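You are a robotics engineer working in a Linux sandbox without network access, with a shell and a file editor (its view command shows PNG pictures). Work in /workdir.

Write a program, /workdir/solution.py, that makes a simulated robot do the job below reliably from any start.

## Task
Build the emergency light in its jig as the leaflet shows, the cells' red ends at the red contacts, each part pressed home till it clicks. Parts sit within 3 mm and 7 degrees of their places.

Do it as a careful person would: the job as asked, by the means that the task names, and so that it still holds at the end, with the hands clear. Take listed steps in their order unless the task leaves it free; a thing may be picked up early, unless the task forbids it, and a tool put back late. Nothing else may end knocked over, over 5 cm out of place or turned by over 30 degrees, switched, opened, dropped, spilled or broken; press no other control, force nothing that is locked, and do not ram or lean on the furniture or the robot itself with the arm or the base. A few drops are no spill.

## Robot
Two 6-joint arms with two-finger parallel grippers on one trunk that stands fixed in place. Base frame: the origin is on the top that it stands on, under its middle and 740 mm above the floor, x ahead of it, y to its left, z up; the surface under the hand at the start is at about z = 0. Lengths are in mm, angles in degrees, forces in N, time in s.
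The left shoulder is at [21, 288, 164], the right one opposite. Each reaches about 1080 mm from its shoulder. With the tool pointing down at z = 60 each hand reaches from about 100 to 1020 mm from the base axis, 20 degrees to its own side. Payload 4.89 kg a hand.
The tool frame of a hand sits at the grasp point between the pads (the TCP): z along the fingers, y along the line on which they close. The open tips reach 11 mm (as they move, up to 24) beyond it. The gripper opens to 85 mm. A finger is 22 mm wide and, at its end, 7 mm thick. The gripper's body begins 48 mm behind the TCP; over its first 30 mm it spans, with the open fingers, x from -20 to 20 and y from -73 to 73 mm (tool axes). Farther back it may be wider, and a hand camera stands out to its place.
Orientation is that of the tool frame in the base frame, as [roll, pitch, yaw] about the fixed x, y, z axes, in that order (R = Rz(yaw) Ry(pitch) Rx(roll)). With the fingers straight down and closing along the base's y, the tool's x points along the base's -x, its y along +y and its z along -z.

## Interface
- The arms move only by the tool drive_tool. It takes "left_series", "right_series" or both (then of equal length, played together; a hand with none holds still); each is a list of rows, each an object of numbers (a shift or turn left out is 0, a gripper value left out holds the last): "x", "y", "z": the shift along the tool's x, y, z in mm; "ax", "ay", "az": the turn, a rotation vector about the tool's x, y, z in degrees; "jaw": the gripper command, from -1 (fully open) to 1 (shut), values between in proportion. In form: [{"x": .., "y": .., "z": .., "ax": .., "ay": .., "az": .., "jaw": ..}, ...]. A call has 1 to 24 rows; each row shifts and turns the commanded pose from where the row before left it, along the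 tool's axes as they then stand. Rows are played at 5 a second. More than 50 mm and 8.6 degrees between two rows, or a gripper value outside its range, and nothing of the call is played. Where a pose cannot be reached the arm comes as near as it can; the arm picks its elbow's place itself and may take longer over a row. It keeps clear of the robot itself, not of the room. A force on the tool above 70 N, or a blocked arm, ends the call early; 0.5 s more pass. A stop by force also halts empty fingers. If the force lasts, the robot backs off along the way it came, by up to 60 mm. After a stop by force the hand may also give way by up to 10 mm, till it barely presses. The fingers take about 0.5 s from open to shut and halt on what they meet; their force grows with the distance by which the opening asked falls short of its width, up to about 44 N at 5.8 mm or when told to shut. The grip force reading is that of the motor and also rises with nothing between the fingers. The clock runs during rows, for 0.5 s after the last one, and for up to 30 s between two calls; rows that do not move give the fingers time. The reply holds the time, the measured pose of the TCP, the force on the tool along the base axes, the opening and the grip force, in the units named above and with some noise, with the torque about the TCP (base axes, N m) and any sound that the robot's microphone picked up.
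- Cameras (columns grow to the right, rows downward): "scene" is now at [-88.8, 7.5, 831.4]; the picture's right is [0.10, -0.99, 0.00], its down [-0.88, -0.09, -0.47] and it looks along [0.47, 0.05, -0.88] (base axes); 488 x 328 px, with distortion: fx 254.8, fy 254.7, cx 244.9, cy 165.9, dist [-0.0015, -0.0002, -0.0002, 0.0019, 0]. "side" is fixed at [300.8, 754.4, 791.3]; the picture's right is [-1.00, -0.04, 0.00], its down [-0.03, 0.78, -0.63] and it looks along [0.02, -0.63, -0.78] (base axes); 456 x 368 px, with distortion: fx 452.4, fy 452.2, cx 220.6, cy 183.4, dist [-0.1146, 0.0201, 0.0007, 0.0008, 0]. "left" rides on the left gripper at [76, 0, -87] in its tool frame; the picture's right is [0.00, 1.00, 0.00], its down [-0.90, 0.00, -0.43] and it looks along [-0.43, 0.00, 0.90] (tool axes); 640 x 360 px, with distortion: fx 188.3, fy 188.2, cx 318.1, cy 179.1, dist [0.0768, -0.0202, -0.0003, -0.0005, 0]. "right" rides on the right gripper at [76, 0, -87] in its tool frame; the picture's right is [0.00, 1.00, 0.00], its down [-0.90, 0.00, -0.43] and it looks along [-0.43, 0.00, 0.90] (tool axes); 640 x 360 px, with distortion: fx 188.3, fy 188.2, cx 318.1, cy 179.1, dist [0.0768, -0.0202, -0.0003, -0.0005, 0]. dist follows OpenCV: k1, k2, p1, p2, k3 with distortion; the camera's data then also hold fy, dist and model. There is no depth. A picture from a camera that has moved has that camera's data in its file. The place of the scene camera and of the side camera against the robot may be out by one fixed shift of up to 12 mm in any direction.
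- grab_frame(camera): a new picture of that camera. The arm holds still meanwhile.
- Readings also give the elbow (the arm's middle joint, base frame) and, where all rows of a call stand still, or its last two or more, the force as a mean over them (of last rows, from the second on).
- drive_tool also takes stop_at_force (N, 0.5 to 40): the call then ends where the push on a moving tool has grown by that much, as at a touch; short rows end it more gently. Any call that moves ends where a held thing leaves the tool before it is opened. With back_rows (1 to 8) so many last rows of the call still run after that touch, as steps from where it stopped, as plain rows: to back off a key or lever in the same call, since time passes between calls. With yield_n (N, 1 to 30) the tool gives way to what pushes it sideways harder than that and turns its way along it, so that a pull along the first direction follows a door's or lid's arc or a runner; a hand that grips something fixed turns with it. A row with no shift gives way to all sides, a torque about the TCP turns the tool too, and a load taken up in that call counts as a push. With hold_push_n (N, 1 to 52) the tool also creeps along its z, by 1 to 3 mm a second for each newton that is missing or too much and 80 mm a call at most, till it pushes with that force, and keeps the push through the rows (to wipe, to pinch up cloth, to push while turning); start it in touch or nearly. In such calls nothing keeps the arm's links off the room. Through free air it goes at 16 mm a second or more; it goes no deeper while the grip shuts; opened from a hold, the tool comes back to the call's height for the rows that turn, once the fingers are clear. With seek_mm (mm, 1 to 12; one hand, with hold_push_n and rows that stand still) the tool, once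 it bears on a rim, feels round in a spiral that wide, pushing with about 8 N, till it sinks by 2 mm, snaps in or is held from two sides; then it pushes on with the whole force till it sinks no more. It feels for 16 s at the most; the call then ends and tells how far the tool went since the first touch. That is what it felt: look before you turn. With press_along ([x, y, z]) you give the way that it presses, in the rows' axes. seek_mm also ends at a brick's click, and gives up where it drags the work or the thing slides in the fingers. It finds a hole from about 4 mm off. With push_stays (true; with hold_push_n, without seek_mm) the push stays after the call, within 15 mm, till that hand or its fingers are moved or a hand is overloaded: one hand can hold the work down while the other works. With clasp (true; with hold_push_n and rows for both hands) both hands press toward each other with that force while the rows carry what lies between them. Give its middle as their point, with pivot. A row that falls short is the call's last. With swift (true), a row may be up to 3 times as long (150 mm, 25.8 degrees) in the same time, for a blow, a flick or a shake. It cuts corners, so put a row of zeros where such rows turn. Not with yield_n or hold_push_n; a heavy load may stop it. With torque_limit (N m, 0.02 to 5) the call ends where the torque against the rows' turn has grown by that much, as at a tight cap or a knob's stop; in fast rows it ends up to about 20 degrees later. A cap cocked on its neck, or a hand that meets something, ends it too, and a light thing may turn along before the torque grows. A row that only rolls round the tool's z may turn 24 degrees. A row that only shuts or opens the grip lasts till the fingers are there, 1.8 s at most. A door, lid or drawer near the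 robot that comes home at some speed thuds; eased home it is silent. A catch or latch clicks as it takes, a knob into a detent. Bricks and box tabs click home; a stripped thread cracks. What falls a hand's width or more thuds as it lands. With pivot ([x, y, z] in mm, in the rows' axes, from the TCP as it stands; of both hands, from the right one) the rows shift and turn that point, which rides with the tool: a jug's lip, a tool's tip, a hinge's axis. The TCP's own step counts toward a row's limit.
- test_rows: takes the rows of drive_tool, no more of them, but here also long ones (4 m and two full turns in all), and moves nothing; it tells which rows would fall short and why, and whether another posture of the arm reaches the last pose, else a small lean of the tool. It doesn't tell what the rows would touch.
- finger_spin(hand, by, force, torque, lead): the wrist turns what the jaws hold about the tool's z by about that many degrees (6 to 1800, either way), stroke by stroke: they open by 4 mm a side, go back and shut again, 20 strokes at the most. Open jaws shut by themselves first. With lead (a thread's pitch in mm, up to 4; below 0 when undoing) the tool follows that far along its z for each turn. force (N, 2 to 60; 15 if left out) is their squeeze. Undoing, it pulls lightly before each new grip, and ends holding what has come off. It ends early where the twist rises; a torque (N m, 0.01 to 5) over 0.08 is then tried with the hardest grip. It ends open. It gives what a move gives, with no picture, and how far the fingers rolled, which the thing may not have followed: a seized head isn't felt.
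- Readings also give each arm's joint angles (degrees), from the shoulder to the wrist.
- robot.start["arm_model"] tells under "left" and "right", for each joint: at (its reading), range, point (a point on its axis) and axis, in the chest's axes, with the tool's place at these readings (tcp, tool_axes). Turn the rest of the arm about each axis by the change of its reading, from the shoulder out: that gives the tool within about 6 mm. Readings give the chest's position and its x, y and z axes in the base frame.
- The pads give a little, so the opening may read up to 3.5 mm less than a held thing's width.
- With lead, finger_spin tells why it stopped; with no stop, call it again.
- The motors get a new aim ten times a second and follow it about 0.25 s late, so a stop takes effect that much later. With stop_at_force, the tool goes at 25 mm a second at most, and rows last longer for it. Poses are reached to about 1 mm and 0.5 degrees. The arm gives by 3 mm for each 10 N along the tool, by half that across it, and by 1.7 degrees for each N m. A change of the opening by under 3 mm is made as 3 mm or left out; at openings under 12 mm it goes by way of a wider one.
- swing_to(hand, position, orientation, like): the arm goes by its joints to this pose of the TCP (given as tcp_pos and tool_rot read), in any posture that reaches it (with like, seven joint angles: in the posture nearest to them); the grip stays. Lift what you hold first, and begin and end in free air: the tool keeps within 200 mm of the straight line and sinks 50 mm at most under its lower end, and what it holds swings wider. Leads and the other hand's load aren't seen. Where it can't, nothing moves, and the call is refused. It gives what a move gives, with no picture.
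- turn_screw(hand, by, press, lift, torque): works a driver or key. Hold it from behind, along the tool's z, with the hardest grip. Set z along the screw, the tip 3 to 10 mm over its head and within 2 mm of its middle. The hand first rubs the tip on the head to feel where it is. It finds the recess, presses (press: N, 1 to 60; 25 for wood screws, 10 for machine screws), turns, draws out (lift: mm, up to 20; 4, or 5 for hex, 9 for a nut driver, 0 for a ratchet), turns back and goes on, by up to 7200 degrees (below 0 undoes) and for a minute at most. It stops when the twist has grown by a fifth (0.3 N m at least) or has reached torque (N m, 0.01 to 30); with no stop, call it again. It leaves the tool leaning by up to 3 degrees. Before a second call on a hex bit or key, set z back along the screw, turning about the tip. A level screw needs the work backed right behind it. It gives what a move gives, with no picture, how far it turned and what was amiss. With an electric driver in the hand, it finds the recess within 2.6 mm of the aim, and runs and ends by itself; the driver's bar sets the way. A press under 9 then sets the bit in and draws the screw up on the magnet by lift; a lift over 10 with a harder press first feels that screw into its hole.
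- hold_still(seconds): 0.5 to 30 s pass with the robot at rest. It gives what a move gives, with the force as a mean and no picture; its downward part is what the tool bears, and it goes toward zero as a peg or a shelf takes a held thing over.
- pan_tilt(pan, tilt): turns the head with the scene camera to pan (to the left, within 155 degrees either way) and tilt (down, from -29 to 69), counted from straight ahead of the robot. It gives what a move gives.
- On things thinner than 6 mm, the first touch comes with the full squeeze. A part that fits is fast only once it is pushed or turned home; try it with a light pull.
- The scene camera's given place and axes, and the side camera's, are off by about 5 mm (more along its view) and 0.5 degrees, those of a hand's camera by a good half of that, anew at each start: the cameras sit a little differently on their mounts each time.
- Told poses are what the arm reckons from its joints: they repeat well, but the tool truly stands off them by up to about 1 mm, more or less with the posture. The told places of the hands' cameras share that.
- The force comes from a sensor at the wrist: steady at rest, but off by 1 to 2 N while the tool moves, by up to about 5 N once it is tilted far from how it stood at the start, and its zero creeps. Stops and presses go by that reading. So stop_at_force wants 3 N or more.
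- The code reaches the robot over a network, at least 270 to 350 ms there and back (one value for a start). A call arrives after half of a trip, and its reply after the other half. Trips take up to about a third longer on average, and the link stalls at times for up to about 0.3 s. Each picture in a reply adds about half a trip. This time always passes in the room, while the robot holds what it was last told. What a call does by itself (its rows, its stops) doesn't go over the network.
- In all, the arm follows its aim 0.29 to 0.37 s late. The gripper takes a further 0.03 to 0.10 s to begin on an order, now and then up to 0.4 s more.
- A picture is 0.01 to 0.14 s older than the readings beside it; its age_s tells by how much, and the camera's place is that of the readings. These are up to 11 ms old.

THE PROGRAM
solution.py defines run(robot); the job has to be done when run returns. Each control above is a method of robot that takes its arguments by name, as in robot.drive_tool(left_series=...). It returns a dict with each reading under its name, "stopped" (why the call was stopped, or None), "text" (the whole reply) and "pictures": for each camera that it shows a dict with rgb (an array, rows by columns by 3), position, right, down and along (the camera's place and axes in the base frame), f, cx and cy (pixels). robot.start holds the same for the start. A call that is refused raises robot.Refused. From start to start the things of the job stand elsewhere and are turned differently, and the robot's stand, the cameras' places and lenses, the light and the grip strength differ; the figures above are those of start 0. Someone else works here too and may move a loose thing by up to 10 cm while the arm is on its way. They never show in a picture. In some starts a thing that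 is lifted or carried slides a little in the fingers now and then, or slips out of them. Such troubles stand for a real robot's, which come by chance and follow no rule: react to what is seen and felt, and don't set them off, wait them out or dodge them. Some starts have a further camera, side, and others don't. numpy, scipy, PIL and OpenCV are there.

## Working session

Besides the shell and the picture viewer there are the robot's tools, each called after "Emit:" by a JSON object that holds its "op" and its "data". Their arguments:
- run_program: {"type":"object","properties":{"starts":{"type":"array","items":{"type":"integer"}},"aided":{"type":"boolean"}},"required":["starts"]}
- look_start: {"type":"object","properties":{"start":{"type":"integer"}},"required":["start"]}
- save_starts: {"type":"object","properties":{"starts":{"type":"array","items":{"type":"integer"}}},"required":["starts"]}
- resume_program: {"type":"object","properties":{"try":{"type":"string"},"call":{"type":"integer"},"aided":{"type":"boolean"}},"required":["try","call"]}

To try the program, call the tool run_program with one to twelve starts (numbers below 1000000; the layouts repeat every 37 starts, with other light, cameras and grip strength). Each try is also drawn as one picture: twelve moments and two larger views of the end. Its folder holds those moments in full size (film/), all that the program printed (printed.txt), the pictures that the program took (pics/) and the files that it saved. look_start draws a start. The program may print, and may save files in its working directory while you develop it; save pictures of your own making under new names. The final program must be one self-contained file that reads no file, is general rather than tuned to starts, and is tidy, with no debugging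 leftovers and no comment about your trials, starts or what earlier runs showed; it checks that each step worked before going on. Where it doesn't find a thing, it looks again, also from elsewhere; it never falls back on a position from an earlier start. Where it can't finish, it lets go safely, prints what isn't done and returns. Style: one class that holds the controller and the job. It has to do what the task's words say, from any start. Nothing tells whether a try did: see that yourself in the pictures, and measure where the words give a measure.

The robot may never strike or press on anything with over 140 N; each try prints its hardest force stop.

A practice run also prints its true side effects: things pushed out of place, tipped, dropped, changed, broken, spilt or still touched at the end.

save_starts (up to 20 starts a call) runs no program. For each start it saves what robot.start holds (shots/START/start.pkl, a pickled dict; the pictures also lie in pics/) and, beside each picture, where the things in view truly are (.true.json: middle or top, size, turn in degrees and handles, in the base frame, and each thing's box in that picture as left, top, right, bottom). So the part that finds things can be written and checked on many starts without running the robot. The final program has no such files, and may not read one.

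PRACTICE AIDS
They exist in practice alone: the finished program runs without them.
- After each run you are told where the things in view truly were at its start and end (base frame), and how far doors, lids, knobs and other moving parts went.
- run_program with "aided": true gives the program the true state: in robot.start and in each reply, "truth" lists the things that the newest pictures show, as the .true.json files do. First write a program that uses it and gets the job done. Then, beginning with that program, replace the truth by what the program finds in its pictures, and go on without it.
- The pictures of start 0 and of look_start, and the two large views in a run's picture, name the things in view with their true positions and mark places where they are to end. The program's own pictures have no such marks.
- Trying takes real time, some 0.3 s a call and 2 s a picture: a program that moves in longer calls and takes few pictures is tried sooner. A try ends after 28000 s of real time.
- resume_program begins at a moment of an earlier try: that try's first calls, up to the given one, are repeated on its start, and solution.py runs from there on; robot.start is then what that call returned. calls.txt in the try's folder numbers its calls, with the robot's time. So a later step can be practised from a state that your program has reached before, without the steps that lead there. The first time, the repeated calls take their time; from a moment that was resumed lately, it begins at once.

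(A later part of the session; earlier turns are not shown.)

Emit:
{"op": "run_program", "data": {"starts": [128,129,130,131,132,133,134,135,136,137,138,139]}}

```text
start 128: the program ran to its end; ended at 1609 s after 886 calls; force stops 0; side effects: none; picture: runs/037_start128/film.png
truly, at the start (base frame, mm): white led strip middle [212.0, -97.0, 5.0], turned -78.0 degrees; green cell middle [465.0, -194.0, 7.0], turned 119.0 degrees; green cell middle [490.0, -292.0, 7.0], turned -133.0 degrees; green cell middle [316.0, -354.0, 7.0], turned -173.0 degrees; charger board middle [255.0, 301.0, 9.0], turned 77.0 degrees; red fuse middle [488.0, 344.0, 6.0], turned 115.0 degrees; terminal block middle [279.0, 223.0, 9.0], turned 77.0 degrees; cable grommet middle [221.0, 112.0, 6.0], turned 73.0 degrees; cable grommet middle [476.0, 226.0, 6.0], turned -11.0 degrees; opal dome middle [307.0, -206.0, 7.0], turned -65.0 degrees; opal dome middle [168.0, -281.0, 7.0], turned -38.0 degrees; pilot cap middle [269.0, 111.0, 7.0], turned -66.0 degrees; clear cover middle [471.0, 16.0, 17.0], turned -85.0 degrees; emergency light leaflet middle [648.0, 15.0, 133.0], turned -90.0 degrees; cell rest middle [380.0, -265.0, 6.0], turned -90.0 degrees; emergency light housing middle [350.0, 20.0, 21.0], turned -90.0 degrees
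truly, at the end (base frame, mm): white led strip middle [350.0, 20.0, 37.0], turned -90.0 degrees; green cell middle [351.0, -16.0, 15.0], turned -90.0 degrees; green cell middle [351.0, -48.0, 15.0], turned 90.0 degrees; green cell middle [351.0, -80.0, 15.0], turned -90.0 degrees; charger board middle [351.0, 41.0, 17.0], turned 90.0 degrees; red fuse middle [351.0, 92.0, 16.0], turned 90.0 degrees; terminal block middle [351.0, 125.0, 13.0], turned 90.0 degrees; cable grommet middle [351.0, -139.0, 15.0], turned 88.0 degrees; cable grommet middle [351.0, 178.0, 15.0], turned -91.0 degrees; opal dome middle [350.0, 90.0, 41.0], turned -145.0 degrees; opal dome middle [350.0, -50.0, 41.0], turned 58.0 degrees; pilot cap middle [350.0, 20.0, 41.0], turned -50.0 degrees; clear cover middle [351.0, 19.0, 37.0], turned -90.0 degrees; cell rest middle [380.0, -265.0, 6.0], turned -90.0 degrees; fuse stand middle [345.0, 350.0, 6.0], turned -90.0 degrees
Trying again: the left hand was stopped on its way (stopped in row 13 (left hand): the held thing left the tool; the commanded pose is now the measured one).
Trying again: the cell has slipped out of the fingers.
Trying again: the left hand was stopped on its way (stopped in row 5 (left hand): the held thing left the tool; the commanded pose is now the measured one).
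Trying again: the right hand was stopped on its way (stopped in row 15 (right hand): the held thing left the tool; the commanded pose is now the measured one).
The emergency light is built.

start 129: the program ran to its end; ended at 1046 s after 595 calls; force stops 0; side effects: none; picture: runs/037_start129/film.png
truly, at the start (base frame, mm): white led strip middle [190.0, 71.0, 5.0], turned 123.0 degrees; green cell middle [484.0, -208.0, 7.0], turned 156.0 degrees; green cell middle [594.0, -253.0, 7.0], turned 160.0 degrees; green cell middle [448.0, -315.0, 7.0], turned -159.0 degrees; charger board middle [409.0, 251.0, 9.0], turned -19.0 degrees; red fuse middle [148.0, 288.0, 6.0], turned -63.0 degrees; terminal block middle [282.0, 274.0, 9.0], turned -86.0 degrees; cable grommet middle [443.0, 324.0, 6.0], turned -165.0 degrees; cable grommet middle [241.0, 372.0, 6.0], turned -123.0 degrees; opal dome middle [170.0, -218.0, 7.0], turned 61.0 degrees; opal dome middle [274.0, -374.0, 7.0], turned 10.0 degrees; clear cover middle [474.0, 29.0, 17.0], turned -94.0 degrees; emergency light leaflet middle [639.0, 20.0, 133.0], turned -90.0 degrees; cell rest middle [380.0, -265.0, 6.0], turned -90.0 degrees; fuse stand middle [345.0, 350.0, 6.0], turned -90.0 degrees; emergency light housing middle [350.0, 20.0, 21.0], turned -90.0 degrees
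truly, at the end (base frame, mm): white led strip middle [351.0, 19.0, 37.0], turned 90.0 degrees; green cell middle [351.0, -16.0, 15.0], turned -90.0 degrees; green cell middle [351.0, -48.0, 15.0], turned -90.0 degrees; charger board middle [351.0, 41.0, 17.0], turned -90.0 degrees; red fuse middle [351.0, 91.0, 17.0], turned 89.0 degrees; terminal block middle [351.0, 125.0, 13.0], turned -90.0 degrees; cable grommet middle [351.0, 178.0, 15.0], turned -90.0 degrees; cable grommet middle [351.0, -139.0, 15.0], turned 90.0 degrees; opal dome middle [351.0, 89.0, 41.0], turned -180.0 degrees; opal dome middle [351.0, -51.0, 41.0], turned -171.0 degrees; pilot cap middle [351.0, 19.0, 41.0], turned -26.0 degrees; clear cover middle [351.0, 19.0, 37.0], turned -90.0 degrees; cell rest middle [380.0, -265.0, 6.0], turned -90.0 degrees; fuse stand middle [345.0, 350.0, 6.0], turned -90.0 degrees
Trying again: the cover has slipped out of the fingers.
The emergency light is built.

start 130: the program ran to its end; ended at 937 s after 554 calls; force stops 0; side effects: none; picture: runs/037_start130/film.png
truly, at the start (base frame, mm): white led strip middle [158.0, 118.0, 5.0], turned 98.0 degrees; green cell middle [403.0, -191.0, 7.0], turned 32.0 degrees; green cell middle [279.0, -224.0, 13.0], turned -103.0 degrees; green cell middle [471.0, -204.0, 7.0], turned -67.0 degrees; charger board middle [391.0, 467.0, 9.0], turned 155.0 degrees; red fuse middle [375.0, 337.0, 6.0], turned 163.0 degrees; terminal block middle [418.0, 296.0, 9.0], turned -84.0 degrees; cable grommet middle [148.0, 367.0, 6.0], turned 7.0 degrees; cable grommet middle [284.0, 344.0, 6.0], turned -137.0 degrees; opal dome middle [166.0, -88.0, 7.0], turned 4.0 degrees;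 opal dome middle [196.0, -238.0, 7.0], turned 33.0 degrees; pilot cap middle [383.0, -284.0, 7.0], turned 65.0 degrees; clear cover middle [418.0, 58.0, 17.0], turned -89.0 degrees; emergency light leaflet middle [583.0, 115.0, 133.0], turned -93.0 degrees; fuse stand middle [295.0, 400.0, 6.0], turned -90.0 degrees; emergency light housing middle [300.0, 70.0, 21.0], turned -90.0 degrees
truly, at the end (base frame, mm): white led strip middle [300.0, 69.0, 37.0], turned 90.0 degrees; green cell middle [300.0, 34.0, 15.0], turned -90.0 degrees; green cell middle [300.0, 2.0, 15.0], turned -90.0 degrees; green cell middle [300.0, -30.0, 15.0], turned -90.0 degrees; charger board middle [300.0, 91.0, 17.0], turned 90.0 degrees; red fuse middle [300.0, 141.0, 16.0], turned -91.0 degrees; terminal block middle [300.0, 175.0, 13.0], turned -90.0 degrees; cable grommet middle [300.0, -89.0, 15.0], turned 90.0 degrees; cable grommet middle [300.0, 228.0, 15.0], turned -91.0 degrees; opal dome middle [300.0, 139.0, 41.0], turned 77.0 degrees; opal dome middle [300.0, -1.0, 41.0], turned 125.0 degrees; pilot cap middle [300.0, 69.0, 41.0], turned 66.0 degrees; clear cover middle [300.0, 69.0, 37.0], turned -90.0 degrees; fuse stand middle [295.0, 400.0, 6.0], turned -90.0 degrees; cell rest middle [278.0, -225.0, 6.0], turned -103.0 degrees
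Trying again: the dome has moved.
The emergency light is built.

start 131: the program ran to its end; ended at 742 s after 454 calls; force stops 0; side effects: none; picture: runs/037_start131/film.png
truly, at the start (base frame, mm): white led strip middle [207.0, -15.0, 5.0], turned -62.0 degrees; green cell middle [256.0, -197.0, 7.0], turned 147.0 degrees; green cell middle [272.0, -291.0, 7.0], turned 53.0 degrees; green cell middle [369.0, -416.0, 7.0], turned -69.0 degrees; charger board middle [465.0, 338.0, 9.0], turned -40.0 degrees; red fuse middle [363.0, 232.0, 6.0], turned 29.0 degrees; terminal block middle [194.0, 229.0, 9.0], turned 86.0 degrees; cable grommet middle [36.0, 216.0, 6.0], turned -138.0 degrees; cable grommet middle [438.0, 163.0, 6.0], turned 27.0 degrees; opal dome middle [252.0, -381.0, 7.0], turned 43.0 degrees; opal dome middle [179.0, -314.0, 7.0], turned -39.0 degrees; pilot cap middle [459.0, -278.0, 7.0], turned -87.0 degrees; clear cover middle [478.0, -82.0, 17.0], turned -85.0 degrees; emergency light leaflet middle [645.0, -50.0, 133.0], turned -91.0 degrees; cell rest middle [380.0, -315.0, 6.0], turned -90.0 degrees; emergency light housing middle [350.0, -30.0, 21.0], turned -90.0 degrees
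truly, at the end (base frame, mm): white led strip middle [351.0, -29.0, 37.0], turned -90.0 degrees; green cell middle [351.0, -64.0, 15.0], turned -90.0 degrees; green cell middle [351.0, -96.0, 15.0], turned -90.0 degrees; green cell middle [351.0, -128.0, 15.0], turned -90.0 degrees; charger board middle [351.0, -7.0, 17.0], turned -90.0 degrees; red fuse middle [351.0, 43.0, 17.0], turned -90.0 degrees; terminal block middle [351.0, 77.0, 13.0], turned 90.0 degrees; cable grommet middle [351.0, -188.0, 15.0], turned 90.0 degrees; cable grommet middle [351.0, 129.0, 15.0], turned -91.0 degrees; opal dome middle [351.0, -99.0, 41.0], turned 43.0 degrees; opal dome middle [351.0, 41.0, 41.0], turned 80.0 degrees; pilot cap middle [351.0, -29.0, 41.0], turned -86.0 degrees; clear cover middle [351.0, -29.0, 37.0], turned -90.0 degrees; cell rest middle [380.0, -315.0, 6.0], turned -90.0 degrees; fuse stand middle [345.0, 300.0, 6.0], turned -90.0 degrees
The emergency light is built.

start 132: the program ran to its end; ended at 891 s after 506 calls; force stops 0; side effects: none; picture: runs/037_start132/film.png
truly, at the start (base frame, mm): white led strip middle [243.0, -1.0, 5.0], turned -89.0 degrees; green cell middle [438.0, -239.0, 7.0], turned 1.0 degrees; green cell middle [558.0, -271.0, 7.0], turned -34.0 degrees; green cell middle [251.0, -307.0, 7.0], turned -71.0 degrees; charger board middle [94.0, 202.0, 9.0], turned 61.0 degrees; red fuse middle [258.0, 201.0, 6.0], turned 68.0 degrees; terminal block middle [178.0, -43.0, 9.0], turned 104.0 degrees; cable grommet middle [486.0, 269.0, 6.0], turned -118.0 degrees; cable grommet middle [329.0, 198.0, 6.0], turned -104.0 degrees; opal dome middle [293.0, -251.0, 7.0], turned -110.0 degrees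; opal dome middle [134.0, -248.0, 7.0], turned 152.0 degrees; clear cover middle [468.0, -36.0, 17.0], turned -88.0 degrees; emergency light leaflet middle [629.0, -7.0, 133.0], turned -88.0 degrees; cell rest middle [380.0, -315.0, 6.0], turned -90.0 degrees; emergency light housing middle [350.0, -30.0, 21.0], turned -90.0 degrees; fuse stand middle [345.0, 300.0, 6.0], turned -90.0 degrees
truly, at the end (base frame, mm): white led strip middle [349.0, -29.0, 37.0], turned -90.0 degrees; green cell middle [349.0, -64.0, 15.0], turned -90.0 degrees; green cell middle [349.0, -128.0, 15.0], turned -90.0 degrees; green cell middle [349.0, -96.0, 15.0], turned -90.0 degrees; charger board middle [349.0, -7.0, 17.0], turned 90.0 degrees; red fuse middle [349.0, 42.0, 17.0], turned 90.0 degrees; terminal block middle [349.0, 77.0, 13.0], turned 90.0 degrees; cable grommet middle [349.0, -188.0, 15.0], turned 91.0 degrees; cable grommet middle [350.0, 129.0, 15.0], turned -89.0 degrees; opal dome middle [349.0, 41.0, 41.0], turned -110.0 degrees; opal dome middle [349.0, -99.0, 41.0], turned 121.0 degrees; pilot cap middle [349.0, -29.0, 41.0], turned -135.0 degrees; clear cover middle [349.0, -29.0, 37.0], turned -90.0 degrees; cell rest middle [380.0, -315.0, 6.0], turned -90.0 degrees; fuse stand middle [345.0, 300.0, 6.0], turned -90.0 degrees
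The emergency light is built.

start 133: the program ran to its end; ended at 1018 s after 582 calls; force stops 0; side effects: none; picture: runs/037_start133/film.png
truly, at the start (base frame, mm): white led strip middle [62.0, 126.0, 5.0], turned -180.0 degrees; green cell middle [136.0, -40.0, 7.0], turned 30.0 degrees; green cell middle [222.0, -182.0, 7.0], turned 167.0 degrees; green cell middle [154.0, -171.0, 7.0], turned 59.0 degrees; charger board middle [364.0, 329.0, 9.0], turned -55.0 degrees; red fuse middle [480.0, 392.0, 6.0], turned -146.0 degrees; terminal block middle [237.0, 280.0, 9.0], turned 11.0 degrees; cable grommet middle [415.0, 262.0, 6.0], turned -15.0 degrees; cable grommet middle [152.0, 218.0, 6.0], turned -157.0 degrees; opal dome middle [257.0, -266.0, 7.0], turned -127.0 degrees; opal dome middle [171.0, -249.0, 7.0], turned 63.0 degrees; pilot cap middle [508.0, -230.0, 7.0], turned 67.0 degrees; clear cover middle [411.0, 20.0, 17.0], turned 92.0 degrees; emergency light leaflet middle [573.0, 53.0, 133.0], turned -92.0 degrees; fuse stand middle [295.0, 400.0, 6.0], turned -90.0 degrees; cell rest middle [330.0, -215.0, 6.0], turned -90.0 degrees
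truly, at the end (base frame, mm): white led strip middle [301.0, 69.0, 37.0], turned 90.0 degrees; green cell middle [301.0, 34.0, 15.0], turned -90.0 degrees; green cell middle [301.0, 2.0, 15.0], turned -90.0 degrees; green cell middle [300.0, -30.0, 15.0], turned -90.0 degrees; charger board middle [301.0, 91.0, 17.0], turned -90.0 degrees; red fuse middle [301.0, 141.0, 16.0], turned -90.0 degrees; terminal block middle [301.0, 175.0, 13.0], turned 90.0 degrees; cable grommet middle [301.0, 228.0, 15.0], turned -90.0 degrees; cable grommet middle [300.0, -89.0, 15.0], turned 90.0 degrees; opal dome middle [301.0, 139.0, 41.0], turned -68.0 degrees; opal dome middle [301.0, -1.0, 41.0], turned -178.0 degrees; pilot cap middle [301.0, 69.0, 41.0], turned 68.0 degrees; clear cover middle [301.0, 69.0, 37.0], turned 90.0 degrees; cell rest middle [330.0, -215.0, 6.0], turned -90.0 degrees; fuse stand middle [295.0, 400.0, 6.0], turned -90.0 degrees
Trying again: the grommet has moved.
The emergency light is built.

start 134: the program ran to its end; ended at 956 s after 537 calls; force stops 0; side effects: none; picture: runs/037_start134/film.png
truly, at the start (base frame, mm): white led strip middle [207.0, 118.0, 5.0], turned 95.0 degrees; green cell middle [255.0, -167.0, 7.0], turned 177.0 degrees; green cell middle [225.0, -302.0, 7.0], turned -40.0 degrees; green cell middle [303.0, -381.0, 7.0], turned 53.0 degrees; charger board middle [262.0, 311.0, 9.0], turned 16.0 degrees; red fuse middle [548.0, 302.0, 6.0], turned 65.0 degrees; terminal block middle [366.0, 259.0, 9.0], turned 167.0 degrees; cable grommet middle [310.0, 434.0, 6.0], turned -92.0 degrees; cable grommet middle [302.0, 242.0, 6.0], turned -120.0 degrees; opal dome middle [107.0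, 0.0, 7.0], turned 148.0 degrees; opal dome middle [454.0, -308.0, 7.0], turned -24.0 degrees; pilot cap middle [433.0, -184.0, 7.0], turned -138.0 degrees; clear cover middle [467.0, 43.0, 17.0], turned -89.0 degrees; emergency light leaflet middle [630.0, 26.0, 133.0], turned -87.0 degrees; cell rest middle [380.0, -265.0, 6.0], turned -90.0 degrees; fuse stand middle [345.0, 350.0, 6.0], turned -90.0 degrees
truly, at the end (base frame, mm): white led strip middle [351.0, 20.0, 37.0], turned 90.0 degrees; green cell middle [351.0, -16.0, 15.0], turned -90.0 degrees; green cell middle [351.0, -48.0, 15.0], turned -90.0 degrees; green cell middle [351.0, -80.0, 15.0], turned -90.0 degrees; charger board middle [351.0, 41.0, 17.0], turned -90.0 degrees; red fuse middle [351.0, 91.0, 16.0], turned -90.0 degrees; terminal block middle [351.0, 125.0, 13.0], turned 90.0 degrees; cable grommet middle [351.0, -139.0, 15.0], turned 89.0 degrees; cable grommet middle [351.0, 178.0, 15.0], turned -90.0 degrees; opal dome middle [351.0, 90.0, 41.0], turned -121.0 degrees; opal dome middle [351.0, -50.0, 41.0], turned -25.0 degrees; pilot cap middle [351.0, 20.0, 41.0], turned -137.0 degrees; clear cover middle [351.0, 19.0, 37.0], turned -90.0 degrees; cell rest middle [380.0, -265.0, 6.0], turned -90.0 degrees; fuse stand middle [345.0, 350.0, 6.0], turned -90.0 degrees
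Trying again: the left hand was stopped on its way (stopped in row 21 (left hand): the held thing left the tool; the commanded pose is now the measured one).
The emergency light is built.

start 135: the program ran to its end; ended at 824 s after 483 calls; force stops 0; side effects: none; picture: runs/037_start135/film.png
truly, at the start (base frame, mm): white led strip middle [234.0, 14.0, 5.0], turned 105.0 degrees; green cell middle [350.0, -300.0, 13.0], turned -83.0 degrees; green cell middle [477.0, -312.0, 7.0], turned 49.0 degrees; green cell middle [243.0, -365.0, 7.0], turned 139.0 degrees; charger board middle [347.0, 180.0, 9.0], turned 18.0 degrees; red fuse middle [399.0, 288.0, 6.0], turned -67.0 degrees; terminal block middle [272.0, 290.0, 9.0], turned -52.0 degrees; cable grommet middle [495.0, 307.0, 6.0], turned -102.0 degrees; cable grommet middle [173.0, 248.0, 6.0], turned -100.0 degrees; opal dome middle [149.0, -208.0, 7.0], turned 51.0 degrees; opal dome middle [202.0, -430.0, 7.0], turned 61.0 degrees; clear cover middle [473.0, 34.0, 17.0], turned -90.0 degrees; emergency light leaflet middle [630.0, -195.0, 133.0], turned -89.0 degrees; cell rest middle [355.0, -342.0, 6.0], turned -83.0 degrees; fuse stand middle [345.0, 250.0, 6.0], turned -90.0 degrees; emergency light housing middle [350.0, -80.0, 21.0], turned -90.0 degrees
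truly, at the end (base frame, mm): white led strip middle [349.0, -80.0, 37.0], turned 90.0 degrees; green cell middle [350.0, -114.0, 15.0], turned -90.0 degrees; green cell middle [350.0, -178.0, 15.0], turned -90.0 degrees; charger board middle [350.0, -57.0, 17.0], turned -90.0 degrees; red fuse middle [350.0, -8.0, 16.0], turned 90.0 degrees; terminal block middle [350.0, 27.0, 13.0], turned 90.0 degrees; cable grommet middle [350.0, -238.0, 15.0], turned 90.0 degrees; cable grommet middle [350.0, 79.0, 15.0], turned -90.0 degrees; opal dome middle [349.0, -10.0, 41.0], turned 21.0 degrees; opal dome middle [349.0, -150.0, 41.0], turned 61.0 degrees; pilot cap middle [349.0, -80.0, 41.0], turned -8.0 degrees; clear cover middle [350.0, -79.0, 37.0], turned -90.0 degrees; emergency light leaflet middle [630.0, -195.0, 133.0], turned -89.0 degrees; cell rest middle [355.0, -341.0, 6.0], turned -83.0 degrees
The emergency light is built.

start 136: the program ran to its end; ended at 913 s after 546 calls; force stops 0; side effects: none; picture: runs/037_start136/film.png
truly, at the start (base frame, mm): white led strip middle [215.0, 98.0, 5.0], turned -94.0 degrees; green cell middle [287.0, -202.0, 7.0], turned -147.0 degrees; green cell middle [183.0, -224.0, 7.0], turned -120.0 degrees; green cell middle [264.0, -318.0, 7.0], turned 78.0 degrees; charger board middle [310.0, 418.0, 9.0], turned 113.0 degrees; red fuse middle [163.0, 367.0, 6.0], turned -11.0 degrees; terminal block middle [414.0, 302.0, 9.0], turned -117.0 degrees; cable grommet middle [314.0, 265.0, 6.0], turned 50.0 degrees; cable grommet middle [133.0, -63.0, 6.0], turned 92.0 degrees; opal dome middle [509.0, -245.0, 7.0], turned 78.0 degrees; opal dome middle [457.0, -296.0, 7.0],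 turned -93.0 degrees; clear cover middle [474.0, -33.0, 17.0], turned -92.0 degrees; emergency light leaflet middle [641.0, 22.0, 133.0], turned -88.0 degrees; cell rest middle [380.0, -265.0, 6.0], turned -90.0 degrees; emergency light housing middle [350.0, 20.0, 21.0], turned -90.0 degrees; fuse stand middle [345.0, 350.0, 6.0], turned -90.0 degrees
truly, at the end (base frame, mm): white led strip middle [350.0, 20.0, 37.0], turned -90.0 degrees; green cell middle [351.0, -15.0, 15.0], turned -90.0 degrees; green cell middle [351.0, -47.0, 15.0], turned -90.0 degrees; green cell middle [351.0, -79.0, 15.0], turned -90.0 degrees; charger board middle [351.0, 42.0, 17.0], turned 90.0 degrees; red fuse middle [351.0, 92.0, 16.0], turned 90.0 degrees; terminal block middle [351.0, 126.0, 13.0], turned -90.0 degrees; cable grommet middle [351.0, 179.0, 15.0], turned -91.0 degrees; cable grommet middle [351.0, -138.0, 15.0], turned 89.0 degrees; opal dome middle [350.0, 90.0, 41.0], turned 77.0 degrees; opal dome middle [350.0, -50.0, 41.0], turned -94.0 degrees; pilot cap middle [350.0, 20.0, 41.0], turned -1.0 degrees; clear cover middle [351.0, 20.0, 37.0], turned -90.0 degrees; cell rest middle [380.0, -265.0, 6.0], turned -90.0 degrees; fuse stand middle [345.0, 350.0, 6.0], turned -90.0 degrees
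Trying again: the terminal is not where it was.
The emergency light is built.

start 137: the program ran to its end; ended at 939 s after 561 calls; force stops 0; side effects: none; picture: runs/037_start137/film.png
truly, at the start (base frame, mm): white led strip middle [250.0, 84.0, 5.0], turned -92.0 degrees; green cell middle [329.0, -142.0, 7.0], turned 5.0 degrees; green cell middle [396.0, -197.0, 13.0], turned -72.0 degrees; green cell middle [246.0, -264.0, 7.0], turned -142.0 degrees; charger board middle [142.0, 135.0, 9.0], turned -46.0 degrees; red fuse middle [446.0, 294.0, 6.0], turned 172.0 degrees; terminal block middle [105.0, 231.0, 9.0], turned 16.0 degrees; cable grommet middle [334.0, 300.0, 6.0], turned -88.0 degrees; cable grommet middle [426.0, 346.0, 6.0], turned 140.0 degrees; opal dome middle [144.0, -73.0, 7.0], turned 101.0 degrees; opal dome middle [321.0, -253.0, 7.0], turned 71.0 degrees; clear cover middle [479.0, 44.0, 17.0], turned -92.0 degrees; emergency light leaflet middle [642.0, 77.0, 133.0], turned -90.0 degrees; cell rest middle [396.0, -197.0, 6.0], turned -72.0 degrees; emergency light housing middle [350.0, 70.0, 21.0], turned -90.0 degrees; fuse stand middle [345.0, 400.0, 6.0], turned -90.0 degrees
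truly, at the end (base frame, mm): white led strip middle [349.0, 71.0, 37.0], turned -90.0 degrees; green cell middle [349.0, 35.0, 15.0], turned -90.0 degrees; green cell middle [349.0, 3.0, 15.0], turned -90.0 degrees; green cell middle [349.0, -29.0, 15.0], turned -90.0 degrees; charger board middle [349.0, 92.0, 17.0], turned -90.0 degrees; red fuse middle [349.0, 142.0, 16.0], turned -90.0 degrees; terminal block middle [349.0, 176.0, 13.0], turned 90.0 degrees; cable grommet middle [349.0, 229.0, 15.0], turned -90.0 degrees; cable grommet middle [349.0, -88.0, 15.0], turned 90.0 degrees; opal dome middle [349.0, 141.0, 41.0], turned -171.0 degrees; opal dome middle [349.0, 1.0, 41.0], turned 71.0 degrees; pilot cap middle [349.0, 71.0, 41.0], turned 117.0 degrees; clear cover middle [349.0, 70.0, 37.0], turned -90.0 degrees; fuse stand middle [345.0, 400.0, 6.0], turned -90.0 degrees; cell rest middle [396.0, -197.0, 6.0], turned -72.0 degrees
Trying again: the fuse is not where it was.
The emergency light is built.

start 138: the program ran to its end; ended at 1257 s after 721 calls; force stops 0; side effects: none; picture: runs/037_start138/film.png
truly, at the start (base frame, mm): white led strip middle [224.0, -146.0, 5.0], turned 70.0 degrees; green cell middle [514.0, -317.0, 7.0], turned -42.0 degrees; green cell middle [385.0, -385.0, 13.0], turned -118.0 degrees; green cell middle [563.0, -480.0, 7.0], turned 102.0 degrees; charger board middle [193.0, 104.0, 9.0], turned -48.0 degrees; red fuse middle [142.0, 232.0, 6.0], turned 40.0 degrees; terminal block middle [419.0, 233.0, 9.0], turned 98.0 degrees; cable grommet middle [90.0, -120.0, 6.0], turned -16.0 degrees; cable grommet middle [320.0, 322.0, 6.0], turned -149.0 degrees; opal dome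 middle [20.0, -269.0, 7.0], turned 41.0 degrees; opal dome middle [273.0, -385.0, 7.0], turned -112.0 degrees; clear cover middle [462.0, -79.0, 17.0], turned -93.0 degrees; emergency light leaflet middle [628.0, -46.0, 133.0], turned -88.0 degrees; emergency light housing middle [350.0, -80.0, 21.0], turned -90.0 degrees; cell rest middle [384.0, -386.0, 6.0], turned -118.0 degrees; fuse stand middle [345.0, 250.0, 6.0], turned -90.0 degrees
truly, at the end (base frame, mm): white led strip middle [350.0, -80.0, 37.0], turned 90.0 degrees; green cell middle [350.0, -147.0, 15.0], turned 90.0 degrees; green cell middle [350.0, -115.0, 15.0], turned -90.0 degrees; green cell middle [350.0, -179.0, 15.0], turned -91.0 degrees; charger board middle [350.0, -58.0, 17.0], turned -90.0 degrees; red fuse middle [350.0, -8.0, 16.0], turned 89.0 degrees; terminal block middle [350.0, 26.0, 13.0], turned 90.0 degrees; cable grommet middle [349.0, -239.0, 15.0], turned 91.0 degrees; cable grommet middle [351.0, 78.0, 15.0], turned -91.0 degrees; opal dome middle [350.0, -150.0, 41.0], turned -49.0 degrees; opal dome middle [350.0, -10.0, 41.0], turned -112.0 degrees; pilot cap middle [350.0, -80.0, 41.0], turned 18.0 degrees; clear cover middle [350.0, -80.0, 37.0], turned -90.0 degrees; cell rest middle [385.0, -386.0, 6.0], turned -118.0 degrees
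Trying again: the cell is not where it was.
Trying again: the strip has slipped out of the fingers.
Trying again: the strip has slipped out of the fingers.
Trying again: the right hand was stopped on its way (stopped in row 1 (right hand): the held thing left the tool; the commanded pose is now the measured one).
The emergency light is built.

start 139: the program ran to its end; ended at 831 s after 491 calls; force stops 0; side effects: none; picture: runs/037_start139/film.png
truly, at the start (base frame, mm): white led strip middle [161.0, 11.0, 5.0], turned 125.0 degrees; green cell middle [387.0, -317.0, 13.0], turned -92.0 degrees; green cell middle [506.0, -389.0, 7.0], turned -28.0 degrees; green cell middle [373.0, -460.0, 7.0], turned 125.0 degrees; charger board middle [250.0, 287.0, 9.0], turned -39.0 degrees; red fuse middle [518.0, 205.0, 6.0], turned -91.0 degrees; terminal block middle [357.0, 143.0, 9.0], turned 95.0 degrees; cable grommet middle [170.0, -177.0, 6.0], turned 110.0 degrees; cable grommet middle [94.0, 195.0, 6.0], turned -33.0 degrees; opal dome middle [451.0, -249.0, 7.0], turned 37.0 degrees; opal dome middle [219.0, -163.0, 7.0], turned 113.0 degrees; clear cover middle [455.0, -6.0, 17.0], turned -89.0 degrees; emergency light leaflet middle [630.0, -101.0, 133.0], turned -87.0 degrees; cell rest middle [385.0, -360.0, 6.0], turned -92.0 degrees; emergency light housing middle [350.0, -80.0, 21.0], turned -90.0 degrees; fuse stand middle [345.0, 250.0, 6.0], turned -90.0 degrees
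truly, at the end (base frame, mm): white led strip middle [349.0, -79.0, 37.0], turned 90.0 degrees; green cell middle [350.0, -114.0, 15.0], turned -90.0 degrees; green cell middle [350.0, -146.0, 15.0], turned -90.0 degrees; green cell middle [350.0, -178.0, 15.0], turned -90.0 degrees; charger board middle [350.0, -57.0, 17.0], turned -90.0 degrees; red fuse middle [350.0, -7.0, 16.0], turned 90.0 degrees; terminal block middle [350.0, 27.0, 13.0], turned 90.0 degrees; cable grommet middle [350.0, -238.0, 15.0], turned 91.0 degrees; cable grommet middle [350.0, 79.0, 15.0], turned -90.0 degrees; opal dome middle [349.0, -149.0, 41.0], turned 36.0 degrees; opal dome middle [349.0, -9.0, 41.0], turned 82.0 degrees; pilot cap middle [349.0, -79.0, 41.0], turned -86.0 degrees; clear cover middle [350.0, -79.0, 37.0], turned -90.0 degrees; cell rest middle [385.0, -360.0, 6.0], turned -92.0 degrees
The emergency light is built.
```

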